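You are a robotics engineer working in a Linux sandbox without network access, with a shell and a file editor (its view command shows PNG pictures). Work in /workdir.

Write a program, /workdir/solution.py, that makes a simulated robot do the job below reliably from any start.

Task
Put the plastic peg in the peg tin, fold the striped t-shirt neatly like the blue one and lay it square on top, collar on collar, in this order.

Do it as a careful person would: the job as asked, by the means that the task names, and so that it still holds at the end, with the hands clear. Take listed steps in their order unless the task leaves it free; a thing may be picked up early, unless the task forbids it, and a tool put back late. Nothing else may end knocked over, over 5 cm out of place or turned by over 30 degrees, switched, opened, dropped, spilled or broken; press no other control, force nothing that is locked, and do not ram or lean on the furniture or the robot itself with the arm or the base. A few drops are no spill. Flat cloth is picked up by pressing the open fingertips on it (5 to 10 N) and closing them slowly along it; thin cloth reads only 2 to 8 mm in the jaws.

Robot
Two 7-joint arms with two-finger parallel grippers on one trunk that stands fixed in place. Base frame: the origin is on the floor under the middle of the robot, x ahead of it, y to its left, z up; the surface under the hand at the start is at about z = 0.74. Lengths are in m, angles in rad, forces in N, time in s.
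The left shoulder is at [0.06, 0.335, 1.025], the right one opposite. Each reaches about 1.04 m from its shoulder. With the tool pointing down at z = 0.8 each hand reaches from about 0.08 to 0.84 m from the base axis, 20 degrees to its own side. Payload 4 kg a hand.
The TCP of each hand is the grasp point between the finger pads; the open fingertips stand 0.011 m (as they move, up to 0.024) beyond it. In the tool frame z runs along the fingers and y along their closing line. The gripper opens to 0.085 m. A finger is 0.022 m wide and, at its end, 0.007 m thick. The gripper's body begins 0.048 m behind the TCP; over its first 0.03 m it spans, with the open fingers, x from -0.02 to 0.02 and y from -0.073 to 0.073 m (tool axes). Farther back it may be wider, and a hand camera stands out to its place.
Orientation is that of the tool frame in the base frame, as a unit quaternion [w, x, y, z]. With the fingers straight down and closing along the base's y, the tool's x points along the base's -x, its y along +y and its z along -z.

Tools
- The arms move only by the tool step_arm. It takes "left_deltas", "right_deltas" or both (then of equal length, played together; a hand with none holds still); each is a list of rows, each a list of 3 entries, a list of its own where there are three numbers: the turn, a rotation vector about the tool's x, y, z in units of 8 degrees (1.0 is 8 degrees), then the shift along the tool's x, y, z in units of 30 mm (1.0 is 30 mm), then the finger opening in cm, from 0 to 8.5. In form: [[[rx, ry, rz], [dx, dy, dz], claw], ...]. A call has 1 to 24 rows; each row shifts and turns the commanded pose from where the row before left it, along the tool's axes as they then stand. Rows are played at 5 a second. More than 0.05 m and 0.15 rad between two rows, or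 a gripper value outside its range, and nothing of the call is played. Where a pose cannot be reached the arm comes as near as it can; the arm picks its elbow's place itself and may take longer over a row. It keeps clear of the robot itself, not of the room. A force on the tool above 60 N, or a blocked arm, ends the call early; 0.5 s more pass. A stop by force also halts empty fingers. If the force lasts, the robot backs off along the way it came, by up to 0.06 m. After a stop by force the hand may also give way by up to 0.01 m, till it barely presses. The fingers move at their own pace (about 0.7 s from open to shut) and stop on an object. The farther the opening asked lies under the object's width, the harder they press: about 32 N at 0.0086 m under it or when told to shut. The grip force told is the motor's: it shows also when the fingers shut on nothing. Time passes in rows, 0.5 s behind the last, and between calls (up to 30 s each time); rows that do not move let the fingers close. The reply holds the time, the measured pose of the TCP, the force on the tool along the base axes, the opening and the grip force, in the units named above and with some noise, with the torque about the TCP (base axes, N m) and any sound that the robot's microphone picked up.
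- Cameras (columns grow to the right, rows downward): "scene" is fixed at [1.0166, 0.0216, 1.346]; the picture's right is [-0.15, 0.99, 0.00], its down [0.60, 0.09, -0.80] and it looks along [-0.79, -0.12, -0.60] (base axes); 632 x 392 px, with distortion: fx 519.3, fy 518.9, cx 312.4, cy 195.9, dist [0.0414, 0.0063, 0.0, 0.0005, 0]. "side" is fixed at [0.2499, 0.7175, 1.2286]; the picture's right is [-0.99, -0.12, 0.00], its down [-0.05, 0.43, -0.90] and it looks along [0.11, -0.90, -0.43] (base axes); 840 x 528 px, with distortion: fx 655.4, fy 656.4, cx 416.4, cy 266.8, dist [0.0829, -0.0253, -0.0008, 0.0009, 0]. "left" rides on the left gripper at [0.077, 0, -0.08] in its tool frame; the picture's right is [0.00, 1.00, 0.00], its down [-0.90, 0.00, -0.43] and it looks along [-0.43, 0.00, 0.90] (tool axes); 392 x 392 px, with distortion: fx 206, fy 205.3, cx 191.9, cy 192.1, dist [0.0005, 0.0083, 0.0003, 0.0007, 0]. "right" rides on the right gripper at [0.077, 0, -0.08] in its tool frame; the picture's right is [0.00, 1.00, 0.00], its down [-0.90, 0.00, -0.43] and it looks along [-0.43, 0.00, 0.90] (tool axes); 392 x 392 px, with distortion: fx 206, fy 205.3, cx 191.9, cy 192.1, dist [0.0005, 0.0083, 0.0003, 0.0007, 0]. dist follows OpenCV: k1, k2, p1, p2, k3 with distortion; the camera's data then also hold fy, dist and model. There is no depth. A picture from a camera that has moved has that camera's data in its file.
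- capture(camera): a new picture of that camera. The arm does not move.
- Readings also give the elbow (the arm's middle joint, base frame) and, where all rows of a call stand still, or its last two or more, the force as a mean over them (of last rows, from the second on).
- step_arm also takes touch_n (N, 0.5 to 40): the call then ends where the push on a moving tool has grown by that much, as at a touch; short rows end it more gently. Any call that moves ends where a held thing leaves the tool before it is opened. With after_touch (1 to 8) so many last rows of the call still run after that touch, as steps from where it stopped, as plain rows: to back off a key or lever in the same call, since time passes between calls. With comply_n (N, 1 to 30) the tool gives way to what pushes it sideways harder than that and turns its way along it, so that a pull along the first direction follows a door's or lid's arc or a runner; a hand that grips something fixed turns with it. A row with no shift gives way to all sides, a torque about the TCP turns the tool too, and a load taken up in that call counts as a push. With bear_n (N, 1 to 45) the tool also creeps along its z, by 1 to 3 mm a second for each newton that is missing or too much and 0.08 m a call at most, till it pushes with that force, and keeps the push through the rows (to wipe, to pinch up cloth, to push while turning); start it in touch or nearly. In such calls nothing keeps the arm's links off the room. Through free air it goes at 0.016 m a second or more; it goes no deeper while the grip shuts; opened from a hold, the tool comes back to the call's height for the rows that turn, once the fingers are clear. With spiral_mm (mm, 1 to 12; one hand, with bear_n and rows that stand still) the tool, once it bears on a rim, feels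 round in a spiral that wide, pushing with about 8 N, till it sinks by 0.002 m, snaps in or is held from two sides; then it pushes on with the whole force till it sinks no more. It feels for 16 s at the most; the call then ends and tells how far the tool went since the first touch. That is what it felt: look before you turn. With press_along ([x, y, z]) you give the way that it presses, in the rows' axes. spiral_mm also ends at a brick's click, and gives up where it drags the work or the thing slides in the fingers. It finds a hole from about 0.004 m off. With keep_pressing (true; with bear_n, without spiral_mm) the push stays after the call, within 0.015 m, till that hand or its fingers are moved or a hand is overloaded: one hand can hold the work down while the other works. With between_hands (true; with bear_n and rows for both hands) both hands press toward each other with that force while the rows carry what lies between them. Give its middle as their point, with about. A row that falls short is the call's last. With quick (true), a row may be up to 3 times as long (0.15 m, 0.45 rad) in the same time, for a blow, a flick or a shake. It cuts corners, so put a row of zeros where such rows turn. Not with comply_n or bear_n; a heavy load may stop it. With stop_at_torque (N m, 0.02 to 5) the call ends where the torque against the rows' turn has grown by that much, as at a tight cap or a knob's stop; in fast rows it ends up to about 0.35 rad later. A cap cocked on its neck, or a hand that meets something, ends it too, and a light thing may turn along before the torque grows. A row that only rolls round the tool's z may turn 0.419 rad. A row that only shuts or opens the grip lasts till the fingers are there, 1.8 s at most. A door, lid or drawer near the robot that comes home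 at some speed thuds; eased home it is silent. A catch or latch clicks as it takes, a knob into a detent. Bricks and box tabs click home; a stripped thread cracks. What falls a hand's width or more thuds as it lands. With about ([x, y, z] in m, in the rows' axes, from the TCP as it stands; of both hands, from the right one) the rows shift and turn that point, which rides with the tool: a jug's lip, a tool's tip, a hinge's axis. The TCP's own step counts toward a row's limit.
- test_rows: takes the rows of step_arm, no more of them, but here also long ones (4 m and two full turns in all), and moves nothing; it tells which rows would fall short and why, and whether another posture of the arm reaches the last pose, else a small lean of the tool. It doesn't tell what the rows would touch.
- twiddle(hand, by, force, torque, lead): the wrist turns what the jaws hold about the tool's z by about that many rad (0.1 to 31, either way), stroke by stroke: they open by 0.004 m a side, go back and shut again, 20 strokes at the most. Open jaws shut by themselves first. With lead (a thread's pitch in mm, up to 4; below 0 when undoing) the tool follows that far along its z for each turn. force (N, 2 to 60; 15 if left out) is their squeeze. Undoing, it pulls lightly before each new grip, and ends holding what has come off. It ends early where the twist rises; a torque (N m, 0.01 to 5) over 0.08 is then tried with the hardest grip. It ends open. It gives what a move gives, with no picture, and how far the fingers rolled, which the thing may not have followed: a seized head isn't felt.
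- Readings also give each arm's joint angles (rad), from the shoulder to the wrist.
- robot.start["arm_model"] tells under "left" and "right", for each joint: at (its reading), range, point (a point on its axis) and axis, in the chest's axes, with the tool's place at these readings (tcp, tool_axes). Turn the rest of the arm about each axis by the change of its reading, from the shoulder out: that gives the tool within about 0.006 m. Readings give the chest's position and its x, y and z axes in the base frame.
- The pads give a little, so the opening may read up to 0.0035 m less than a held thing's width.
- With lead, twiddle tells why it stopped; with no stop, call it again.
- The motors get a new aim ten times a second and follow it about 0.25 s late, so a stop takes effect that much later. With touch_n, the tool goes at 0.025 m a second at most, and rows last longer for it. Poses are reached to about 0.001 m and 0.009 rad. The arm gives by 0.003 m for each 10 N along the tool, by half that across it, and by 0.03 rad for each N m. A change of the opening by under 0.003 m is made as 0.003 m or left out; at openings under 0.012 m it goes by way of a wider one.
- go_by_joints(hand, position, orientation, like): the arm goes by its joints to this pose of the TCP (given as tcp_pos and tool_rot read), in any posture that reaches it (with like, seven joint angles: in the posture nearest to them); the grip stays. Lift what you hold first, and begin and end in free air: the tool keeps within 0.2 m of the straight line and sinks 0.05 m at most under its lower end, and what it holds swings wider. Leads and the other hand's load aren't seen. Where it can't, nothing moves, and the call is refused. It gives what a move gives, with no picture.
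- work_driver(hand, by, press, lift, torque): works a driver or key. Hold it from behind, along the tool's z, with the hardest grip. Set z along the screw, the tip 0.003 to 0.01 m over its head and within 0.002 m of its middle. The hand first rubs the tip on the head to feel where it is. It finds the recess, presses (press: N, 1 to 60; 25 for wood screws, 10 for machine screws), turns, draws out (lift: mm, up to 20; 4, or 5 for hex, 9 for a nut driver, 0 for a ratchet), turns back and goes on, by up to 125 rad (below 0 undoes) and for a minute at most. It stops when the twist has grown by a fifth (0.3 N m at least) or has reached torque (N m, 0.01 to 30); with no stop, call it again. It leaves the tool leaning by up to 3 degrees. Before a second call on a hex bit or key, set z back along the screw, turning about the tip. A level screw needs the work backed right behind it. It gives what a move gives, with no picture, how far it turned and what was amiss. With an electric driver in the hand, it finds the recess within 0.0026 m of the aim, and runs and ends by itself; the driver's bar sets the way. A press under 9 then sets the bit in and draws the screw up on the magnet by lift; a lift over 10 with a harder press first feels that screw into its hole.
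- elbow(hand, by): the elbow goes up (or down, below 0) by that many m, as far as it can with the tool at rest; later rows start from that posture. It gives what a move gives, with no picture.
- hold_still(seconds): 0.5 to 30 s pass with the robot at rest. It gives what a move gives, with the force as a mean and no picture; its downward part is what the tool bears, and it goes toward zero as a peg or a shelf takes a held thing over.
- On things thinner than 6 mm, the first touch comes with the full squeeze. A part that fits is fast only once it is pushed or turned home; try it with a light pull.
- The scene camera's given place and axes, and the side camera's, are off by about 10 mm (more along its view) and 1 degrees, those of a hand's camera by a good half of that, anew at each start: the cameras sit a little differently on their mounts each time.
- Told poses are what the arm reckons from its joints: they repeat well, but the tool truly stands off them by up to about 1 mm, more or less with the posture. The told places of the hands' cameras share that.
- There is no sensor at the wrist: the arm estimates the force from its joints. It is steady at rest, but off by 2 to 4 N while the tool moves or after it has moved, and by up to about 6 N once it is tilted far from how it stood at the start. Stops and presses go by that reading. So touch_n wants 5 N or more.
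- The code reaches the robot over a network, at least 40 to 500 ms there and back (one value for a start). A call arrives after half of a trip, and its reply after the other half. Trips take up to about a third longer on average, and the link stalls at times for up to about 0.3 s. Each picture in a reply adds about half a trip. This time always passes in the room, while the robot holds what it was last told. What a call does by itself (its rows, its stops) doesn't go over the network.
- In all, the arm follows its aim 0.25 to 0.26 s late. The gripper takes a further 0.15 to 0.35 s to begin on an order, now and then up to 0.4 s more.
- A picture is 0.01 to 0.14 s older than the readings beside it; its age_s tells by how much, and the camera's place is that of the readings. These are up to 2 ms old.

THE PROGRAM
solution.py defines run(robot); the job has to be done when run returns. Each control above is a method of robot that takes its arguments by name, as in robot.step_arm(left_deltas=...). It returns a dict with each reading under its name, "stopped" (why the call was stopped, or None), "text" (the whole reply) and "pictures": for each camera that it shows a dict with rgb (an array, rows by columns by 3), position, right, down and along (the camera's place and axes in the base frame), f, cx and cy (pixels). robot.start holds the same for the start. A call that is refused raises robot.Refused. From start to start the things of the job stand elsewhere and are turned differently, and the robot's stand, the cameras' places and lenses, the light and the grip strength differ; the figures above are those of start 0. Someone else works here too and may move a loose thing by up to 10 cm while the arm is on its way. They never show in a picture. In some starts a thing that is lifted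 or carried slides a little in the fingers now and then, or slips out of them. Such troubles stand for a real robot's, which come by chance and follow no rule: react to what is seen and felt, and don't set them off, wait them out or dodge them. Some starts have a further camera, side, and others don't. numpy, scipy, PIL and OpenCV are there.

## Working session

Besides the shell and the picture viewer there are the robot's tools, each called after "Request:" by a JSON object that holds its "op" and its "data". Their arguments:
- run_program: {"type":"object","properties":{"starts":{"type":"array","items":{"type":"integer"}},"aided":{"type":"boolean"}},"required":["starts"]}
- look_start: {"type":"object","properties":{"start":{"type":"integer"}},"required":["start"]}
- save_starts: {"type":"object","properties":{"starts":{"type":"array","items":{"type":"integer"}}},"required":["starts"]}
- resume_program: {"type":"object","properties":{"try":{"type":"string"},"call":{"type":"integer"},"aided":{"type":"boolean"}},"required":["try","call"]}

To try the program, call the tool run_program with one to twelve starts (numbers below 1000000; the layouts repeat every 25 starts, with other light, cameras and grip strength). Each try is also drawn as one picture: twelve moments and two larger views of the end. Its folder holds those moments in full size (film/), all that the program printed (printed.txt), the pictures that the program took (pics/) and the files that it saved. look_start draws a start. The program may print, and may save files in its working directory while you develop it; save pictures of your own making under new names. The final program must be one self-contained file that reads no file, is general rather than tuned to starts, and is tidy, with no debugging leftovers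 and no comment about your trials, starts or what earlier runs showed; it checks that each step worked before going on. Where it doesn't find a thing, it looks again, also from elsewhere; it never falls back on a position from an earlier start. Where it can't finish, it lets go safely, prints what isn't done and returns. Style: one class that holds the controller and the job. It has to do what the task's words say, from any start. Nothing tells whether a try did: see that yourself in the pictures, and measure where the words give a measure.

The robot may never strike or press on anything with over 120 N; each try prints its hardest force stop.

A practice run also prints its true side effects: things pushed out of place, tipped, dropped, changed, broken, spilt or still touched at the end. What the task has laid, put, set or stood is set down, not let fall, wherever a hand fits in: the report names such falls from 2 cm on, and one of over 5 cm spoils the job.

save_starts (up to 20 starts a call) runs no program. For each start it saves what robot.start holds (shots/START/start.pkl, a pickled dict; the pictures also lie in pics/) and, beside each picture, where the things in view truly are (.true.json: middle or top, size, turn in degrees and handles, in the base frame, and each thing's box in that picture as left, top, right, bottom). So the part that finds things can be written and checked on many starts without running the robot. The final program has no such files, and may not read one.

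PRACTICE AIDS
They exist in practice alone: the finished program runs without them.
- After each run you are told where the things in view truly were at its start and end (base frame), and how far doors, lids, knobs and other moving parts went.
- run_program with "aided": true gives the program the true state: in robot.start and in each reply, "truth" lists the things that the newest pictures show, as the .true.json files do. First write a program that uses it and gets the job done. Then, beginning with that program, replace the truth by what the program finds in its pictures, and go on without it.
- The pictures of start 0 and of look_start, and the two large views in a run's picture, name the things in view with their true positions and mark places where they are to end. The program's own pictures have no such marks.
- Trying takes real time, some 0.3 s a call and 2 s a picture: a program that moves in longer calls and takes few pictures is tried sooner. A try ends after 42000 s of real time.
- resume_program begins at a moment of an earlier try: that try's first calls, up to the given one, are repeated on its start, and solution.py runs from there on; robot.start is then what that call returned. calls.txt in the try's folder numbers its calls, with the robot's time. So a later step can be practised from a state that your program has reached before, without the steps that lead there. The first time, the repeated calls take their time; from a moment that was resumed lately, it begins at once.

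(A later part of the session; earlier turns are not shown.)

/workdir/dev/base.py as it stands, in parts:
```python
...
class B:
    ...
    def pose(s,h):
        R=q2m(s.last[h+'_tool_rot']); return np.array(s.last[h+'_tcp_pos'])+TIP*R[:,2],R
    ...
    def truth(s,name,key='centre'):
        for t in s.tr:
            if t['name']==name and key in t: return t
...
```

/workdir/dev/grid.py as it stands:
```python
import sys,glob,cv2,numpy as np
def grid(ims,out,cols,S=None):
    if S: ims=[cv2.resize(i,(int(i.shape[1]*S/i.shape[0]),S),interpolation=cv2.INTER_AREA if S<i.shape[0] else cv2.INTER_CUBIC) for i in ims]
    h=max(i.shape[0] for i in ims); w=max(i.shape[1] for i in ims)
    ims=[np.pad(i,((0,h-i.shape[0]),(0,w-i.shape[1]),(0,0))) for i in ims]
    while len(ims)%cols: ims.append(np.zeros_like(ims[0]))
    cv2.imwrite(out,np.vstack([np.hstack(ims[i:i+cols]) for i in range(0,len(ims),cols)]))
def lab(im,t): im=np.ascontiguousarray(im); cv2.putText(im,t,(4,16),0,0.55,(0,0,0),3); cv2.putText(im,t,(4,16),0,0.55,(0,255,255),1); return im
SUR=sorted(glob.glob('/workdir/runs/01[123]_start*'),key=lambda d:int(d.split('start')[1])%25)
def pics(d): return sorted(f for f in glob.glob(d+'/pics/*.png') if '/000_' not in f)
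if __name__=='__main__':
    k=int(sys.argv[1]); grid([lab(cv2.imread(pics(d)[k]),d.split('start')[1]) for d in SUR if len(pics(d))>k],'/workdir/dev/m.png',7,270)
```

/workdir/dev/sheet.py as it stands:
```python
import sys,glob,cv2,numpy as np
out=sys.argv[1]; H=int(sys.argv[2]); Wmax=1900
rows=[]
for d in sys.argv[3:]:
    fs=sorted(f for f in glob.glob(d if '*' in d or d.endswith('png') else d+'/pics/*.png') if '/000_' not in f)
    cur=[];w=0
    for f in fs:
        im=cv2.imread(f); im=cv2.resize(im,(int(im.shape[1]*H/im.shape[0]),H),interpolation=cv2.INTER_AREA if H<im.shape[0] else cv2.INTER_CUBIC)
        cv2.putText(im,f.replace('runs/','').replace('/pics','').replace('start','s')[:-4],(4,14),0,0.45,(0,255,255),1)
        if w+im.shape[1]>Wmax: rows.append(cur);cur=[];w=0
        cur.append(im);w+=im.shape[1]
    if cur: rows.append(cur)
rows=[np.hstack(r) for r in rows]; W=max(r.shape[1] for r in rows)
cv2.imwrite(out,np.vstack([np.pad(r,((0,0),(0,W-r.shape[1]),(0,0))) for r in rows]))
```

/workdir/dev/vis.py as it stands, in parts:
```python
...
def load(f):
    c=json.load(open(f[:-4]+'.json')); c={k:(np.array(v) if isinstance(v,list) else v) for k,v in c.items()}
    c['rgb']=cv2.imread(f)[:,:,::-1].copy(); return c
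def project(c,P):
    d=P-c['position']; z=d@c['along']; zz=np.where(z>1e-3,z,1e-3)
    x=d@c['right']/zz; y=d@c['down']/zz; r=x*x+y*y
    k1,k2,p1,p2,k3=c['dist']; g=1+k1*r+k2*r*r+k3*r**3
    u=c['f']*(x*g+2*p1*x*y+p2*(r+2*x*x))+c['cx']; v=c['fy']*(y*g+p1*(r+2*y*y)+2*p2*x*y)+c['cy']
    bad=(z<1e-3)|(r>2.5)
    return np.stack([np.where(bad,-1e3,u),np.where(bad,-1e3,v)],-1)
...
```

View /workdir/dev/m0.png

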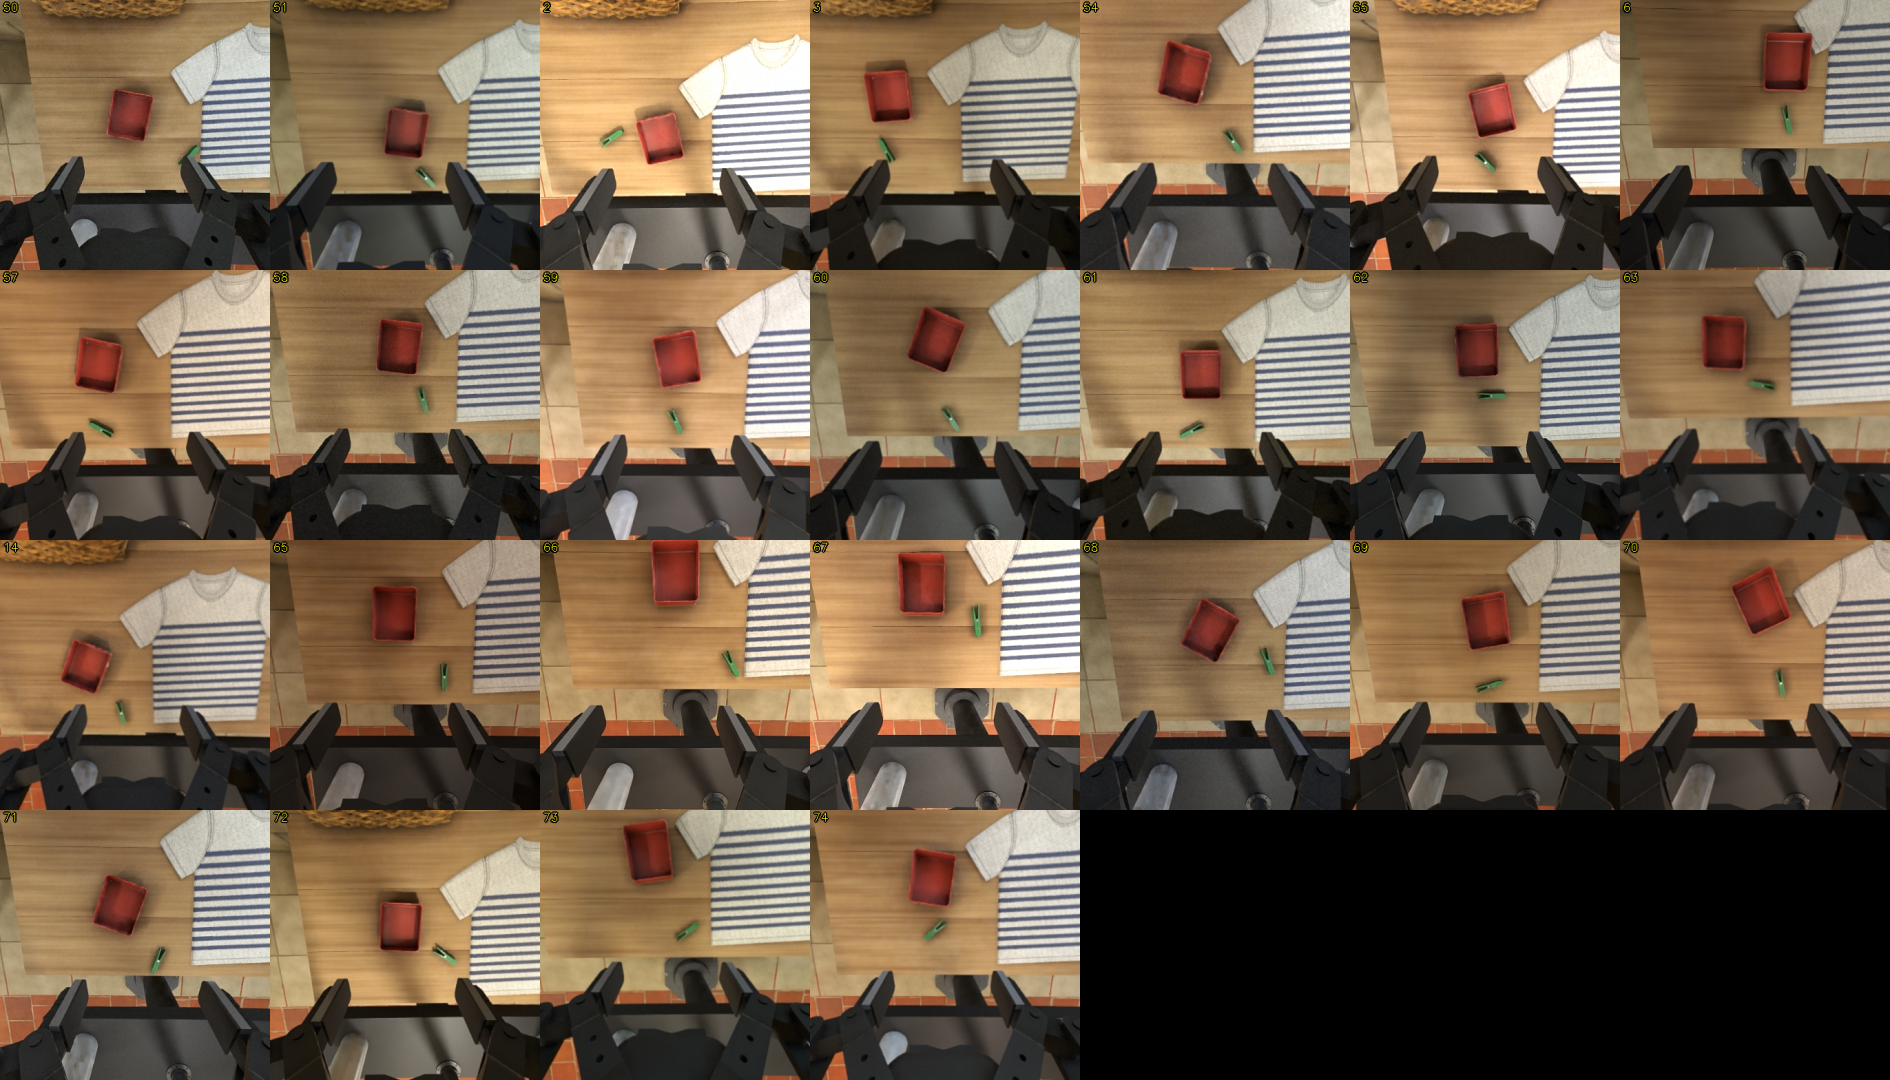

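View /workdir/dev/m.png

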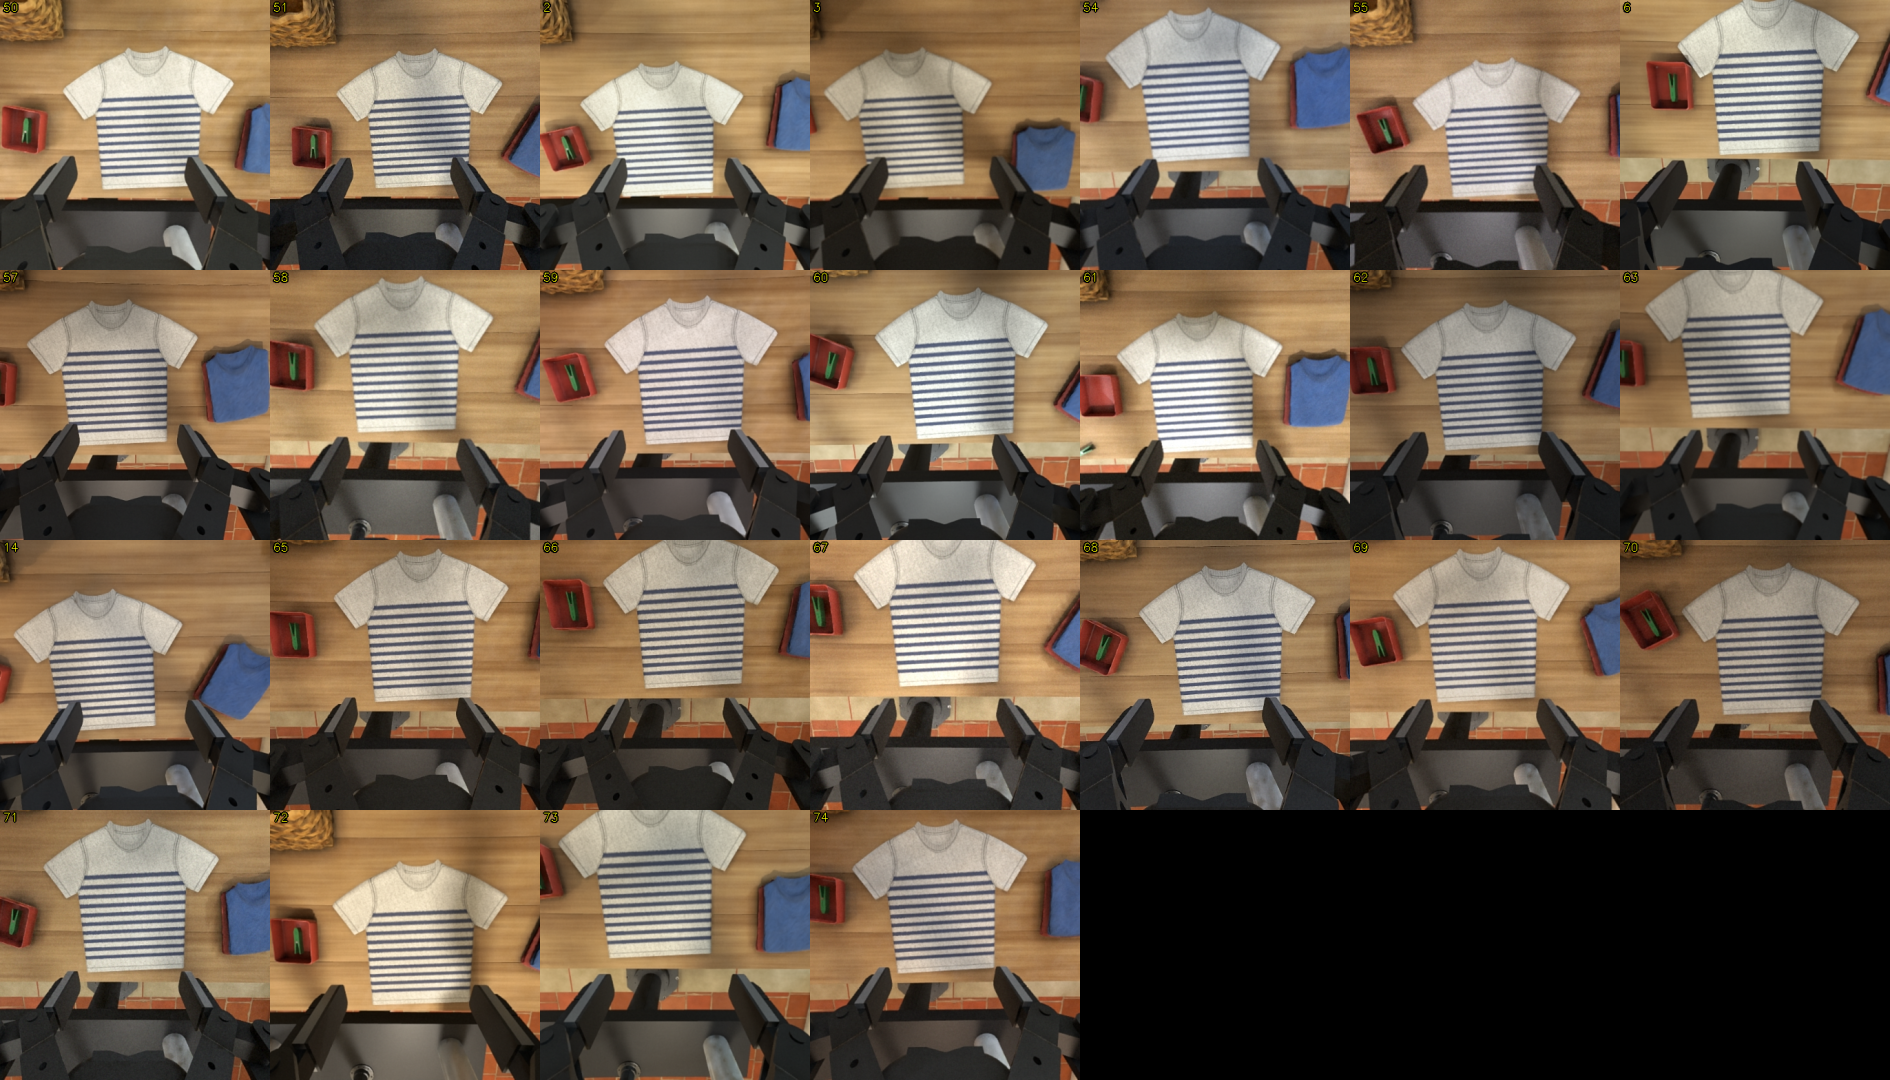

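```bash
cd /workdir; python3 - <<'E'
import sys; sys.path.insert(0,'dev')
from grid import *
import json
ims=[]
for d in SUR[:12:1]:
    if d.split('start')[1] in('55','60','61','6'):
        P=pics(d); ims+=[lab(cv2.imread(P[k]),d.split('start')[1]+' '+str(k)) for k in(1,3,4,5,7,8)]
grid(ims,'dev/m.png',6,310)
for l in open('runs/012_start61/truth.jsonl'):
    t,T=json.loads(l); print(t,[(x['centre'],x['yaw']) for x in T if x['name']=='plastic peg'])
E
cat runs/012_start61/log.txt | cut -c1-120 | head -12; python3 dev/sheet.py dev/m2.png 300 'runs/008_start11/pics/*right.png' 'runs/008_start24/pics/*right.png' 'runs/008_start14/pics/*right.png'
```

```text
over [([0.329, 0.226, 0.748], -62.0)]
pile [([0.329, 0.226, 0.748], -62.0)]
peg [([0.329, 0.226, 0.748], -62.0)]
tin [([0.298, 0.289, 0.748], -62.0)]
in [([0.298, 0.289, 0.748], -62.0)]
s0 [([0.298, 0.289, 0.748], -62.0)]
s270 [([0.298, 0.289, 0.748], -62.0)]
s90 [([0.298, 0.289, 0.748], -62.0)]
s180 [([0.298, 0.289, 0.748], -62.0)]
[2.9] roll l:[0.474, 0.265, 1.055] F[0.2, 1.6, -1.4] gap85.3 g0.0 r:[0.427, -0.171, 1.04] F[0.9, 0.2, -0.6] gap85.3 g0.0
[5.5] look l:[0.451, 0.161, 1.041] F[-0.2, 2.9, 1.2] gap85.3 g0.1 r:[0.472, -0.56, 1.02] F[0.8, 1.7, -0.3] gap85.3 g0.1 
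[8.8] over l:[0.328, 0.226, 0.834] F[0.0, 2.1, 1.9] gap85.3 g0.0 r:[0.472, -0.56, 1.02] F[-0.4, 0.1, -0.1] gap85.3 g0.1 
[11.0] down l:[0.328, 0.225, 0.745] F[-1.0, 4.2, -0.3] gap39.6 g0.1 r:[0.472, -0.56, 1.02] F[-1.3, 0.2, 1.1] gap85.3 g0.
[12.7] shut l:[0.328, 0.225, 0.745] F[-0.9, 4.1, -0.4] gap9.7 g0.1 r:[0.472, -0.56, 1.02] F[-1.5, 0.0, 1.0] gap85.3 g0.1
[15.4] carry l:[0.5, 0.189, 0.796] F[-0.4, 1.9, 0.2] gap9.7 g0.1 r:[0.472, -0.56, 1.02] F[0.6, -0.3, 1.3] gap85.3 g0.1 
[17.2] lower l:[0.5, 0.19, 0.75] F[-0.8, 2.0, 1.3] gap9.7 g0.0 r:[0.472, -0.56, 1.02] F[0.6, -0.1, 1.5] gap85.3 g0.1 
[18.9] open l:[0.5, 0.19, 0.75] F[-0.9, 2.1, 1.2] gap32.3 g0.2 r:[0.472, -0.56, 1.02] F[0.6, 0.0, 1.4] gap85.3 g0.0 
[20.9] up l:[0.45, 0.19, 0.87] F[-0.2, 1.3, 0.7] gap85.3 g0.0 r:[0.472, -0.56, 1.02] F[-0.1, 0.6, -0.3] gap85.3 g0.0 
[24.8] look l:[0.4, 0.399, 1.0] F[-0.9, 1.0, -2.0] gap85.3 g0.0 r:[0.503, -0.16, 1.079] F[0.0, 0.6, 0.4] gap85.3 g0.0 
[29.0] look l:[0.4, 0.399, 1.0] F[-0.2, 1.9, 0.2] gap85.3 g0.1 r:[0.53, -0.179, 1.06] F[-0.2, 1.7, 0.1] gap85.3 g0.0 
[34.6] look l:[0.4, 0.399, 1.0] F[0.0, 2.7, 0.3] gap85.3 g0.0 r:[0.531, -0.083, 1.06] F[-1.1, -0.1, -0.2] gap85.3 g0.3 
```

View /workdir/dev/m.png

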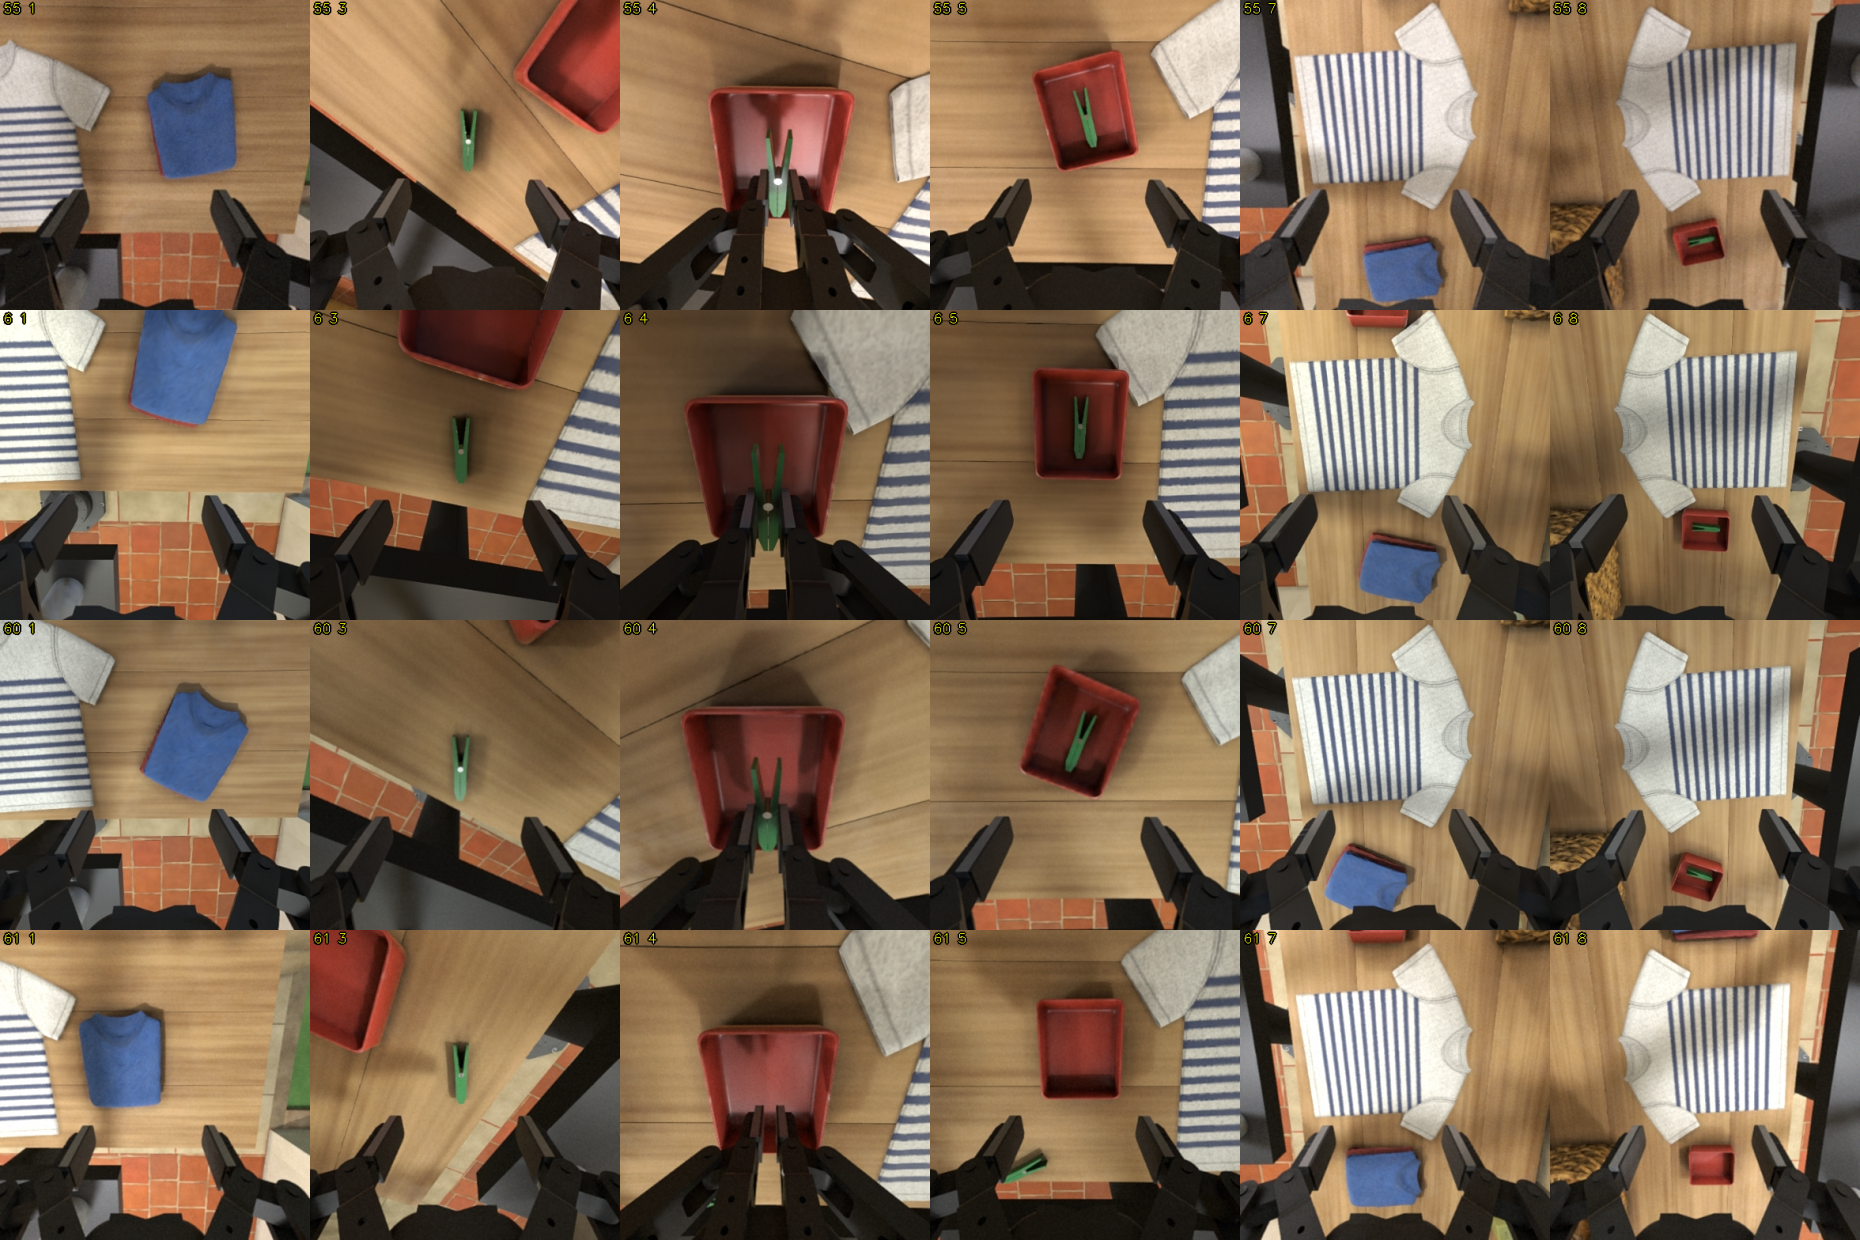

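View /workdir/dev/m2.png

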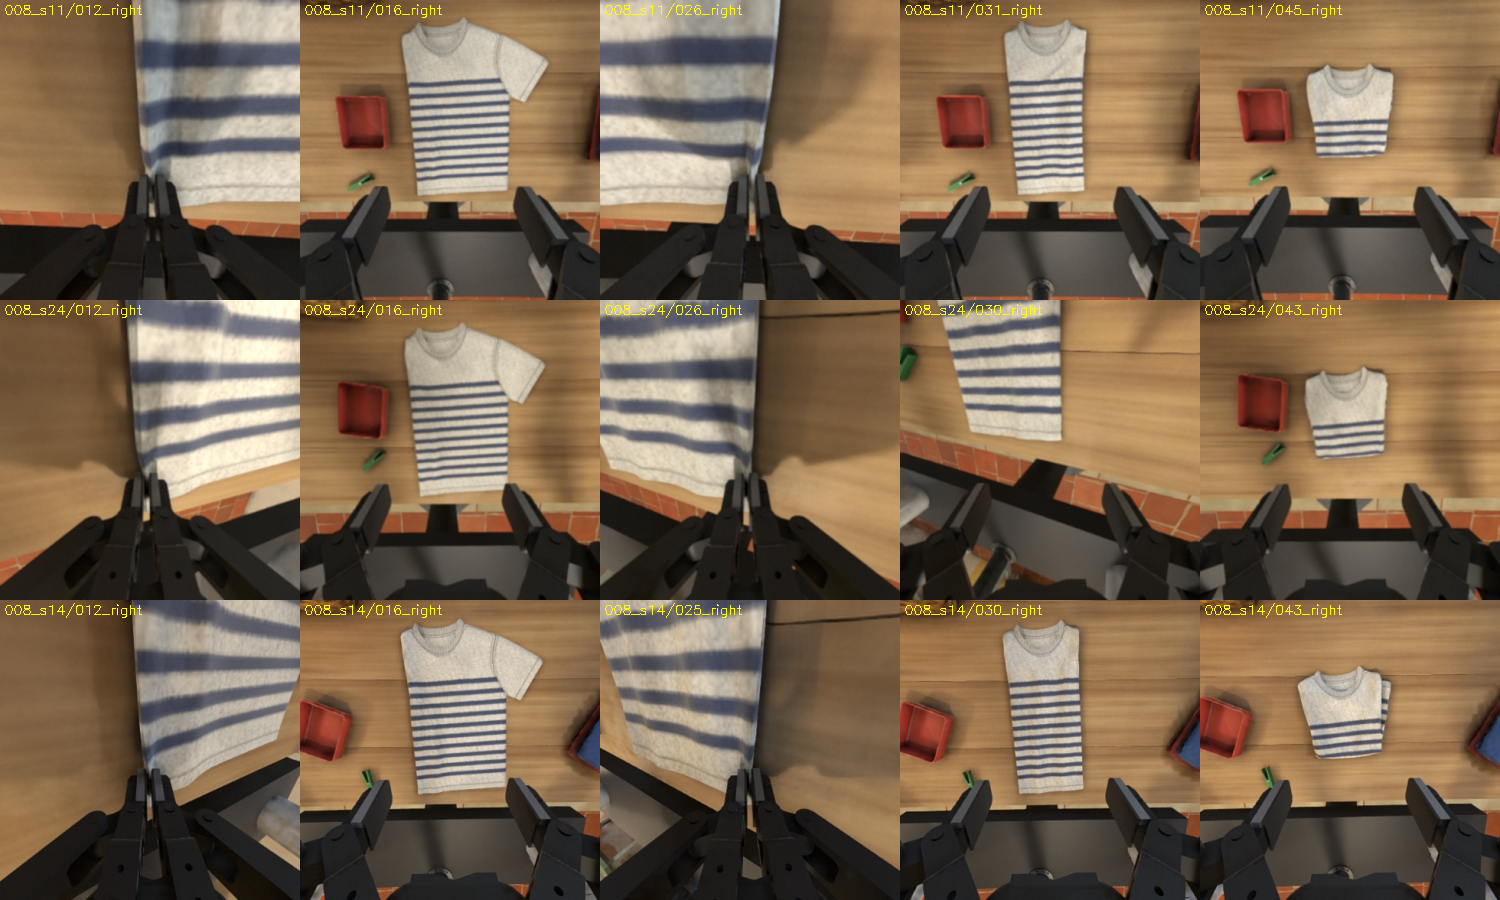

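```bash
cd /workdir; cat > dev/col.py <<'E'
import sys; sys.path.insert(0,'/workdir/dev')
from grid import *; from vis import *
import json
def truths(d): return {t:T for t,T in map(json.loads,open(d+'/truth.jsonl'))}
def get(T,n,key='centre'): return [t for t in T if t['name']==n and key in t][0]
def shirt_pose(T):
    C=np.array(get(T,'striped t-shirt')['own_corners']); v=C[0]-C[1]; return np.array([*(C[0]+C[1])[:2]/2,np.arctan2(-v[0],v[1])])
def place(pose,uv):
    c,s=np.cos(pose[2]),np.sin(pose[2]); return np.asarray(uv)@[[c,s],[-s,c]]+pose[:2]
def sample(c,F,P,z):
    uv=project(c,np.c_[P,np.full(len(P),z)]).round().astype(int); ok=(uv>=0).all(1)&(uv<392).all(1); uv=uv[ok]; return F[uv[:,1],uv[:,0]]
def feat(c):
    L=np.log(cv2.GaussianBlur(c['rgb'].astype(np.float32),(0,0),0.7)+6)
    F=np.dstack([L[...,0]-L[...,1],L[...,2]-L[...,1],L[...,1]])
    w=F[:230].reshape(-1,3); w=w[(w[:,0]>0.08)&(w[:,0]<0.5)&(w[:,1]<-0.25)]
    return F-np.median(w,0),np.median(w,0)
def box(u0,u1,v0,v1,n=14): return np.stack(np.meshgrid(np.linspace(u0,u1,n),np.linspace(v0,v1,n)),-1).reshape(-1,2)
if __name__=='__main__':
  def q(x,k): return '%5.2f %5.2f'%tuple(np.percentile(x[:,k],[5,95]))
  for d in SUR:
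    T=truths(d); P=pics(d); c=load(P[9]); F,m=feat(c); sp=shirt_pose(T['s180'])
    W=sample(c,F,place(sp,box(.30,.38,-.15,.15)),.744); S=sample(c,F,place(sp,box(.05,.25,-.1,.1,30)),.744); Tb=sample(c,F,place(sp,box(.46,.55,-.3,.15)),.74)
    c=load(P[1]); F,_=feat(c); b=get(T['pile'],'folded blue t-shirt'); B=sample(c,F,place([*b['centre'][:2],np.radians(b['yaw']+90)],box(-.09,.07,-.07,.07)),.78)
    c=load(P[0]); F,_=feat(c); b=get(T['over'],'peg tin'); R=sample(c,F,place([*b['centre'][:2],np.radians(b['yaw']+90)],box(-.055,.055,-.045,.045)),.78)
    c=load(P[3]); F,_=feat(c); g=F[100:220,170:220].reshape(-1,3); G=g[np.argsort(g[:,0])[:500]]
    print(d[-2:],m.round(2),'T',q(Tb,0),q(Tb,1),'| W',q(W,0),q(W,1),'| S',q(S,0),q(S,1),'| B',q(B,0),q(B,1),'| R',q(R,0),q(R,1),'| G',q(G,0),q(G,1))
E
python3 dev/col.py
```

```text
50 [ 0.23 -0.41  4.94] T -0.02  0.05 -0.08  0.03 | W -0.28 -0.20  0.33  0.55 | S -0.30 -0.21  0.34  0.57 | B -0.55 -0.48  0.74  0.79 | R  0.45  0.72  0.13  0.30 | G -0.83 -0.70 -0.13 -0.04
51 [ 0.25 -0.39  4.74] T -0.02  0.03 -0.04  0.05 | W -0.29 -0.21  0.28  0.53 | S -0.30 -0.22  0.30  0.52 | B -0.56 -0.47  0.68  0.75 | R  0.04  0.74  0.05  0.32 | G -0.92 -0.85 -0.13 -0.05
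t2 [ 0.21 -0.39  4.97] T -0.02  0.01 -0.02  0.02 | W -0.25 -0.19  0.30  0.49 | S -0.26 -0.21  0.34  0.53 | B -0.53 -0.46  0.70  0.75 | R  0.34  0.68  0.17  0.28 | G -0.83 -0.69 -0.15 -0.07
t3 [ 0.28 -0.45  4.68] T  0.00  0.03 -0.05  0.02 | W -0.28 -0.22  0.30  0.49 | S -0.29 -0.23  0.33  0.51 | B -0.55 -0.48  0.70  0.75 | R  0.56  0.82  0.00  0.23 | G -0.70 -0.54 -0.05  0.07
54 [ 0.22 -0.31  4.9 ] T -0.01  0.03 -0.03  0.03 | W -0.28 -0.21  0.28  0.48 | S -0.30 -0.22  0.30  0.53 | B -0.55 -0.47  0.68  0.75 | R  0.52  0.75  0.08  0.26 | G -0.73 -0.64 -0.08 -0.01
55 [ 0.25 -0.35  4.87] T -0.02  0.06 -0.08  0.02 | W -0.27 -0.20  0.30  0.53 | S -0.28 -0.22  0.32  0.55 | B -0.56 -0.47  0.71  0.77 | R  0.32  0.85 -0.00  0.28 | G -0.68 -0.58 -0.12 -0.03
t6 [ 0.21 -0.38  4.97] T -0.02  0.03 -0.02  0.05 | W -0.28 -0.20  0.29  0.55 | S -0.29 -0.21  0.30  0.56 | B -0.53 -0.46  0.69  0.74 | R  0.49  0.82  0.11  0.25 | G -0.77 -0.69 -0.11 -0.07
57 [ 0.28 -0.4   4.69] T -0.02  0.03 -0.04  0.04 | W -0.28 -0.21  0.29  0.50 | S -0.28 -0.23  0.31  0.53 | B -0.54 -0.47  0.70  0.77 | R  0.59  0.77  0.13  0.22 | G -0.76 -0.64 -0.11 -0.03
58 [ 0.24 -0.39  4.91] T -0.02  0.04 -0.04  0.03 | W -0.28 -0.20  0.29  0.49 | S -0.29 -0.21  0.31  0.53 | B -0.54 -0.47  0.70  0.76 | R  0.55  0.82  0.05  0.25 | G -0.68 -0.56 -0.08  0.08
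59 [ 0.28 -0.37  4.84] T -0.02  0.05 -0.07  0.04 | W -0.28 -0.22  0.33  0.58 | S -0.29 -0.22  0.33  0.59 | B -0.54 -0.46  0.73  0.78 | R  0.50  0.78  0.09  0.30 | G -0.73 -0.63 -0.10 -0.02
60 [ 0.2  -0.35  4.86] T -0.01  0.05 -0.05  0.03 | W -0.26 -0.20  0.29  0.46 | S -0.30 -0.21  0.31  0.55 | B -0.55 -0.48  0.70  0.75 | R  0.56  0.76  0.05  0.22 | G -0.65 -0.55 -0.07  0.13
61 [ 0.25 -0.38  5.  ] T -0.02  0.04 -0.06  0.02 | W -0.25 -0.21  0.28  0.38 | S -0.29 -0.24  0.38  0.53 | B -0.53 -0.46  0.68  0.75 | R  0.47  0.73  0.05  0.28 | G -0.82 -0.66 -0.15 -0.02
62 [ 0.24 -0.35  4.54] T -0.03  0.02 -0.03  0.03 | W -0.29 -0.21  0.29  0.52 | S -0.30 -0.22  0.30  0.56 | B -0.55 -0.48  0.70  0.75 | R  0.49  0.78  0.06  0.24 | G -0.88 -0.78 -0.19 -0.11
63 [ 0.27 -0.4   4.7 ] T -0.03  0.02 -0.03  0.02 | W -0.28 -0.22  0.29  0.49 | S -0.29 -0.22  0.31  0.50 | B -0.53 -0.46  0.69  0.74 | R  0.60  0.79  0.06  0.21 | G -0.87 -0.71 -0.18 -0.10
14 [ 0.27 -0.37  4.72] T -0.03  0.04 -0.04  0.05 | W -0.29 -0.20  0.27  0.53 | S -0.30 -0.21  0.27  0.54 | B -0.57 -0.47  0.69  0.78 | R  0.11  0.72  0.05  0.37 | G -0.58 -0.47 -0.04  0.06
65 [ 0.3  -0.44  4.63] T -0.02  0.04 -0.07  0.03 | W -0.30 -0.23  0.33  0.58 | S -0.32 -0.23  0.33  0.59 | B -0.56 -0.48  0.74  0.79 | R  0.52  0.84  0.04  0.27 | G -0.79 -0.65 -0.11 -0.02
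66 [ 0.29 -0.45  4.72] T -0.03  0.03 -0.06  0.05 | W -0.27 -0.23  0.33  0.47 | S -0.32 -0.23  0.33  0.59 | B -0.55 -0.48  0.73  0.79 | R  0.49  0.85  0.03  0.32 | G -0.64 -0.55 -0.09  0.02
67 [ 0.27 -0.38  4.91] T -0.02  0.03 -0.03  0.03 | W -0.29 -0.21  0.28  0.52 | S -0.30 -0.22  0.30  0.53 | B -0.53 -0.46  0.69  0.75 | R  0.45  0.78  0.01  0.28 | G -0.80 -0.66 -0.17 -0.07
68 [ 0.24 -0.36  4.83] T -0.02  0.03 -0.03  0.07 | W -0.30 -0.21  0.28  0.56 | S -0.31 -0.21  0.29  0.57 | B -0.54 -0.46  0.68  0.74 | R  0.50  0.75  0.06  0.29 | G -0.66 -0.54 -0.10  0.04
69 [ 0.28 -0.41  4.86] T -0.02  0.04 -0.03  0.02 | W -0.28 -0.20  0.29  0.54 | S -0.28 -0.22  0.32  0.56 | B -0.53 -0.46  0.68  0.74 | R  0.53  0.73  0.11  0.28 | G -0.81 -0.68 -0.15 -0.08
70 [ 0.29 -0.4   4.6 ] T -0.03  0.03 -0.05  0.05 | W -0.28 -0.21  0.28  0.55 | S -0.30 -0.22  0.30  0.54 | B -0.56 -0.46  0.68  0.76 | R  0.45  0.79  0.07  0.31 | G -0.62 -0.55 -0.06  0.06
71 [ 0.23 -0.37  4.78] T -0.02  0.04 -0.03  0.03 | W -0.29 -0.21  0.29  0.51 | S -0.29 -0.22  0.31  0.53 | B -0.54 -0.46  0.69  0.75 | R  0.50  0.72  0.11  0.27 | G -0.74 -0.63 -0.10 -0.01
72 [ 0.29 -0.47  4.86] T -0.03  0.05 -0.07  0.03 | W -0.28 -0.21  0.31  0.56 | S -0.27 -0.23  0.34  0.56 | B -0.55 -0.48  0.73  0.78 | R  0.34  0.77  0.03  0.26 | G -0.98 -0.83 -0.32 -0.13
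73 [ 0.26 -0.42  4.76] T -0.02  0.03 -0.04  0.04 | W -0.30 -0.21  0.30  0.55 | S -0.30 -0.22  0.30  0.54 | B -0.55 -0.46  0.68  0.76 | R  0.42  0.85 -0.02  0.35 | G -0.83 -0.65 -0.15 -0.08
74 [ 0.3  -0.41  4.72] T -0.02  0.03 -0.07  0.04 | W -0.30 -0.24  0.33  0.55 | S -0.30 -0.23  0.33  0.56 | B -0.56 -0.48  0.74  0.80 | R  0.32  0.85  0.00  0.34 | G -0.84 -0.65 -0.12 -0.04
```

```bash
cd /workdir; cat > dev/lay.py <<'E'
from col import *
import pickle
L=[]
for d in SUR:
    T=truths(d)['s180']; sp=shirt_pose(T); t=get(T,'peg tin'); b=get(truths(d)['pile'],'folded blue t-shirt'); r=get(truths(d)['pile'],'folded red t-shirt')
    L.append(dict(hem=sp,tin=np.array([*t['centre'][:2],np.radians(t['yaw']+90)]),pile=np.array([*b['centre'][:2],np.radians(b['yaw']+90)]),red=np.array([*r['centre'][:2],np.radians(r['yaw']+90)])))
pickle.dump(L,open('/workdir/dev/layouts.pkl','wb'))
for i,l in enumerate(L):
    C=place(l['tin'],[[a*.065,b*.055] for a in(-1,1) for b in(-1,1)]); ymin=C[:,1].min()
    fold=place(l['hem'],[[.215,.09]])[0]; sh=np.clip(min(ymin-0.03,0.07)-fold[1],0,0.19)
    tip=place(l['hem'],[[.388,-.088]])[0]+[0,sh]; rel=tip-[.06,.335]
    out=[]
    for off in(0,-10,-20,-30):
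        a=l['hem'][2]+np.radians(off); th=np.radians(np.arange(0,70))
        dd=np.sqrt((rel[0]-.3335*np.sin(th)*np.cos(a))**2+(rel[1]-.3335*np.sin(th)*np.sin(a))**2+(-.28+.3335*np.cos(th))**2)
        out.append(int(np.argmax(dd<0.715)) if (dd<0.715).any() else -1)
    print(i,l['hem'][:2].round(3),round(np.degrees(l['hem'][2]),1),'tin',l['tin'][:2],'ymin',ymin.round(3),'shift',sh.round(3),'yc',(fold[1]+sh-.09).round(3),'T2 lean',out,'red-blue',((l['red']-l['pile'])*[1e3,1e3,57.3]).round())
E
cd dev; python3 lay.py
```

```text
Traceback (most recent call last):
  File "/workdir/dev/lay.py", line 5, in <module>
    T=truths(d)['s180']; sp=shirt_pose(T); t=get(T,'peg tin'); b=get(truths(d)['pile'],'folded blue t-shirt'); r=get(truths(d)['pile'],'folded red t-shirt')
                                             ~~~^^^^^^^^^^^^^
  File "/workdir/dev/col.py", line 5, in get
    def get(T,n,key='centre'): return [t for t in T if t['name']==n and key in t][0]
                                      ~~~~~~~~~~~~~~~~~~~~~~~~~~~~~~~~~~~~~~~~~~~^^^
IndexError: list index out of range
```

```bash
cd /workdir/dev; sed -i "s/t=get(T,'peg tin'); b=/t=get(truths(d)['in'],'peg tin'); b=/" lay.py; python3 lay.py; python3 - <<'E'
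from grid import *; from vis import *
# where the gripper shows in the hand pictures
acc=np.zeros((392,392)); n=0
for d in SUR:
    for k in(7,8,3):
        im=cv2.imread(pics(d)[k]).astype(float); acc+=(im.max(2)<62); n+=1
a=cv2.applyColorMap((np.clip(acc/n*1.5,0,1)*255).astype(np.uint8),cv2.COLORMAP_JET)
a=cv2.resize(a,None,fx=2,fy=2,interpolation=0)
for t in range(0,392,40): cv2.line(a,(2*t,0),(2*t,783),(255,255,255),1); cv2.line(a,(0,2*t),(783,2*t),(255,255,255),1); cv2.putText(a,str(t),(2*t+2,12),0,0.4,(255,255,255)); cv2.putText(a,str(t),(2,2*t+12),0,0.4,(255,255,255))
cv2.imwrite('m.png',a)
print(sorted((load(pics(d)[7])['f'],load(pics(d)[7])['cx'],load(pics(d)[7])['cy']) for d in SUR)[::4])
E
```

```text
0 [ 0.262 -0.227] 2.9 tin [0.466 0.167] ymin 0.101 shift 0.19 yc -0.026 T2 lean [6, 6, 5, 5] red-blue [-1.  1. -3.]
1 [ 0.262 -0.227] 2.9 tin [0.414 0.136] ymin 0.073 shift 0.17 yc -0.047 T2 lean [9, 8, 8, 7] red-blue [-2.  9. -3.]
2 [ 0.226 -0.141] 3.1 tin [0.407 0.188] ymin 0.121 shift 0.109 yc -0.02 T2 lean [0, 0, 0, 0] red-blue [-1.  1. -2.]
3 [ 0.262 -0.077] 3.1 tin [0.517 0.3  ] ymin 0.24 shift 0.045 yc -0.02 T2 lean [6, 5, 5, 4] red-blue [-2.  4. -3.]
4 [ 0.362 -0.127] 2.9 tin [0.569 0.235] ymin 0.164 shift 0.096 yc -0.02 T2 lean [24, 21, 19, 19] red-blue [ 0.  7. -2.]
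5 [ 0.237 -0.222] 3.1 tin [0.476 0.141] ymin 0.072 shift 0.163 yc -0.048 T2 lean [5, 5, 4, 4] red-blue [ 0.  9. -3.]
6 [ 0.389 -0.224] 2.8 tin [0.596 0.07 ] ymin 0.014 shift 0.108 yc -0.106 T2 lean [48, 39, 34, 32] red-blue [-2.  1. -2.]
7 [ 0.312 -0.127] 2.9 tin [0.522 0.252] ymin 0.185 shift 0.096 yc -0.02 T2 lean [14, 13, 12, 11] red-blue [-1.  9. -2.]
8 [ 0.362 -0.177] 3.1 tin [0.567 0.168] ymin 0.107 shift 0.145 yc -0.02 T2 lean [24, 21, 19, 19] red-blue [-2.  2. -2.]
9 [ 0.312 -0.227] 2.9 tin [0.535 0.153] ymin 0.087 shift 0.183 yc -0.033 T2 lean [16, 14, 13, 13] red-blue [-1.  8. -2.]
10 [ 0.345 -0.242] 3.4 tin [0.59  0.173] ymin 0.098 shift 0.19 yc -0.04 T2 lean [24, 21, 19, 18] red-blue [-2.  9. -3.]
11 [ 0.3   -0.143] 3.1 tin [0.5  0.19] ymin 0.135 shift 0.111 yc -0.02 T2 lean [12, 11, 10, 10] red-blue [-2.  4. -3.]
12 [ 0.297 -0.198] 3.4 tin [0.554 0.166] ymin 0.108 shift 0.166 yc -0.02 T2 lean [12, 10, 10, 9] red-blue [-2.  2. -2.]
13 [ 0.412 -0.127] 2.9 tin [0.579 0.231] ymin 0.172 shift 0.096 yc -0.02 T2 lean [34, 30, 27, 27] red-blue [-2.  2. -2.]
14 [ 0.262 -0.077] 3.1 tin [0.443 0.296] ymin 0.221 shift 0.045 yc -0.02 T2 lean [6, 5, 5, 4] red-blue [-2.  8. -3.]
15 [ 0.362 -0.227] 2.9 tin [0.574 0.173] ymin 0.117 shift 0.19 yc -0.026 T2 lean [25, 22, 20, 19] red-blue [-2.  3. -2.]
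16 [ 0.412 -0.227] 2.9 tin [0.664 0.144] ymin 0.087 shift 0.183 yc -0.033 T2 lean [36, 31, 29, 28] red-blue [-2. -2. -2.]
17 [ 0.412 -0.177] 2.9 tin [0.636 0.207] ymin 0.151 shift 0.146 yc -0.02 T2 lean [34, 30, 27, 27] red-blue [-2.  8. -3.]
18 [ 0.312 -0.227] 2.9 tin [0.535 0.165] ymin 0.085 shift 0.182 yc -0.035 T2 lean [17, 15, 13, 13] red-blue [-1.  9. -2.]
19 [ 0.362 -0.177] 2.9 tin [0.551 0.152] ymin 0.088 shift 0.134 yc -0.032 T2 lean [26, 22, 21, 20] red-blue [-3.  0. -3.]
20 [ 0.312 -0.227] 2.9 tin [0.602 0.136] ymin 0.059 shift 0.155 yc -0.061 T2 lean [21, 18, 17, 16] red-blue [-1.  9. -2.]
21 [ 0.362 -0.177] 3.1 tin [0.522 0.202] ymin 0.129 shift 0.145 yc -0.02 T2 lean [24, 21, 19, 19] red-blue [ 0.  9. -3.]
22 [ 0.248 -0.218] 2.4 tin [0.469 0.165] ymin 0.106 shift 0.19 yc -0.02 T2 lean [3, 3, 3, 3] red-blue [-2.  3. -3.]
23 [ 0.412 -0.127] 2.9 tin [0.654 0.218] ymin 0.155 shift 0.096 yc -0.02 T2 lean [34, 30, 27, 27] red-blue [ 0.  6. -2.]
24 [ 0.362 -0.177] 2.9 tin [0.596 0.188] ymin 0.124 shift 0.146 yc -0.02 T2 lean [24, 21, 19, 19] red-blue [ 0.  4. -3.]
[(206.0, 191.9, 192.1), (206.0, 191.9, 192.1), (206.0, 191.9, 192.1), (206.0, 191.9, 192.1), (206.0, 191.9, 192.1), (206.0, 191.9, 192.1), (206.0, 191.9, 192.1)]
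```

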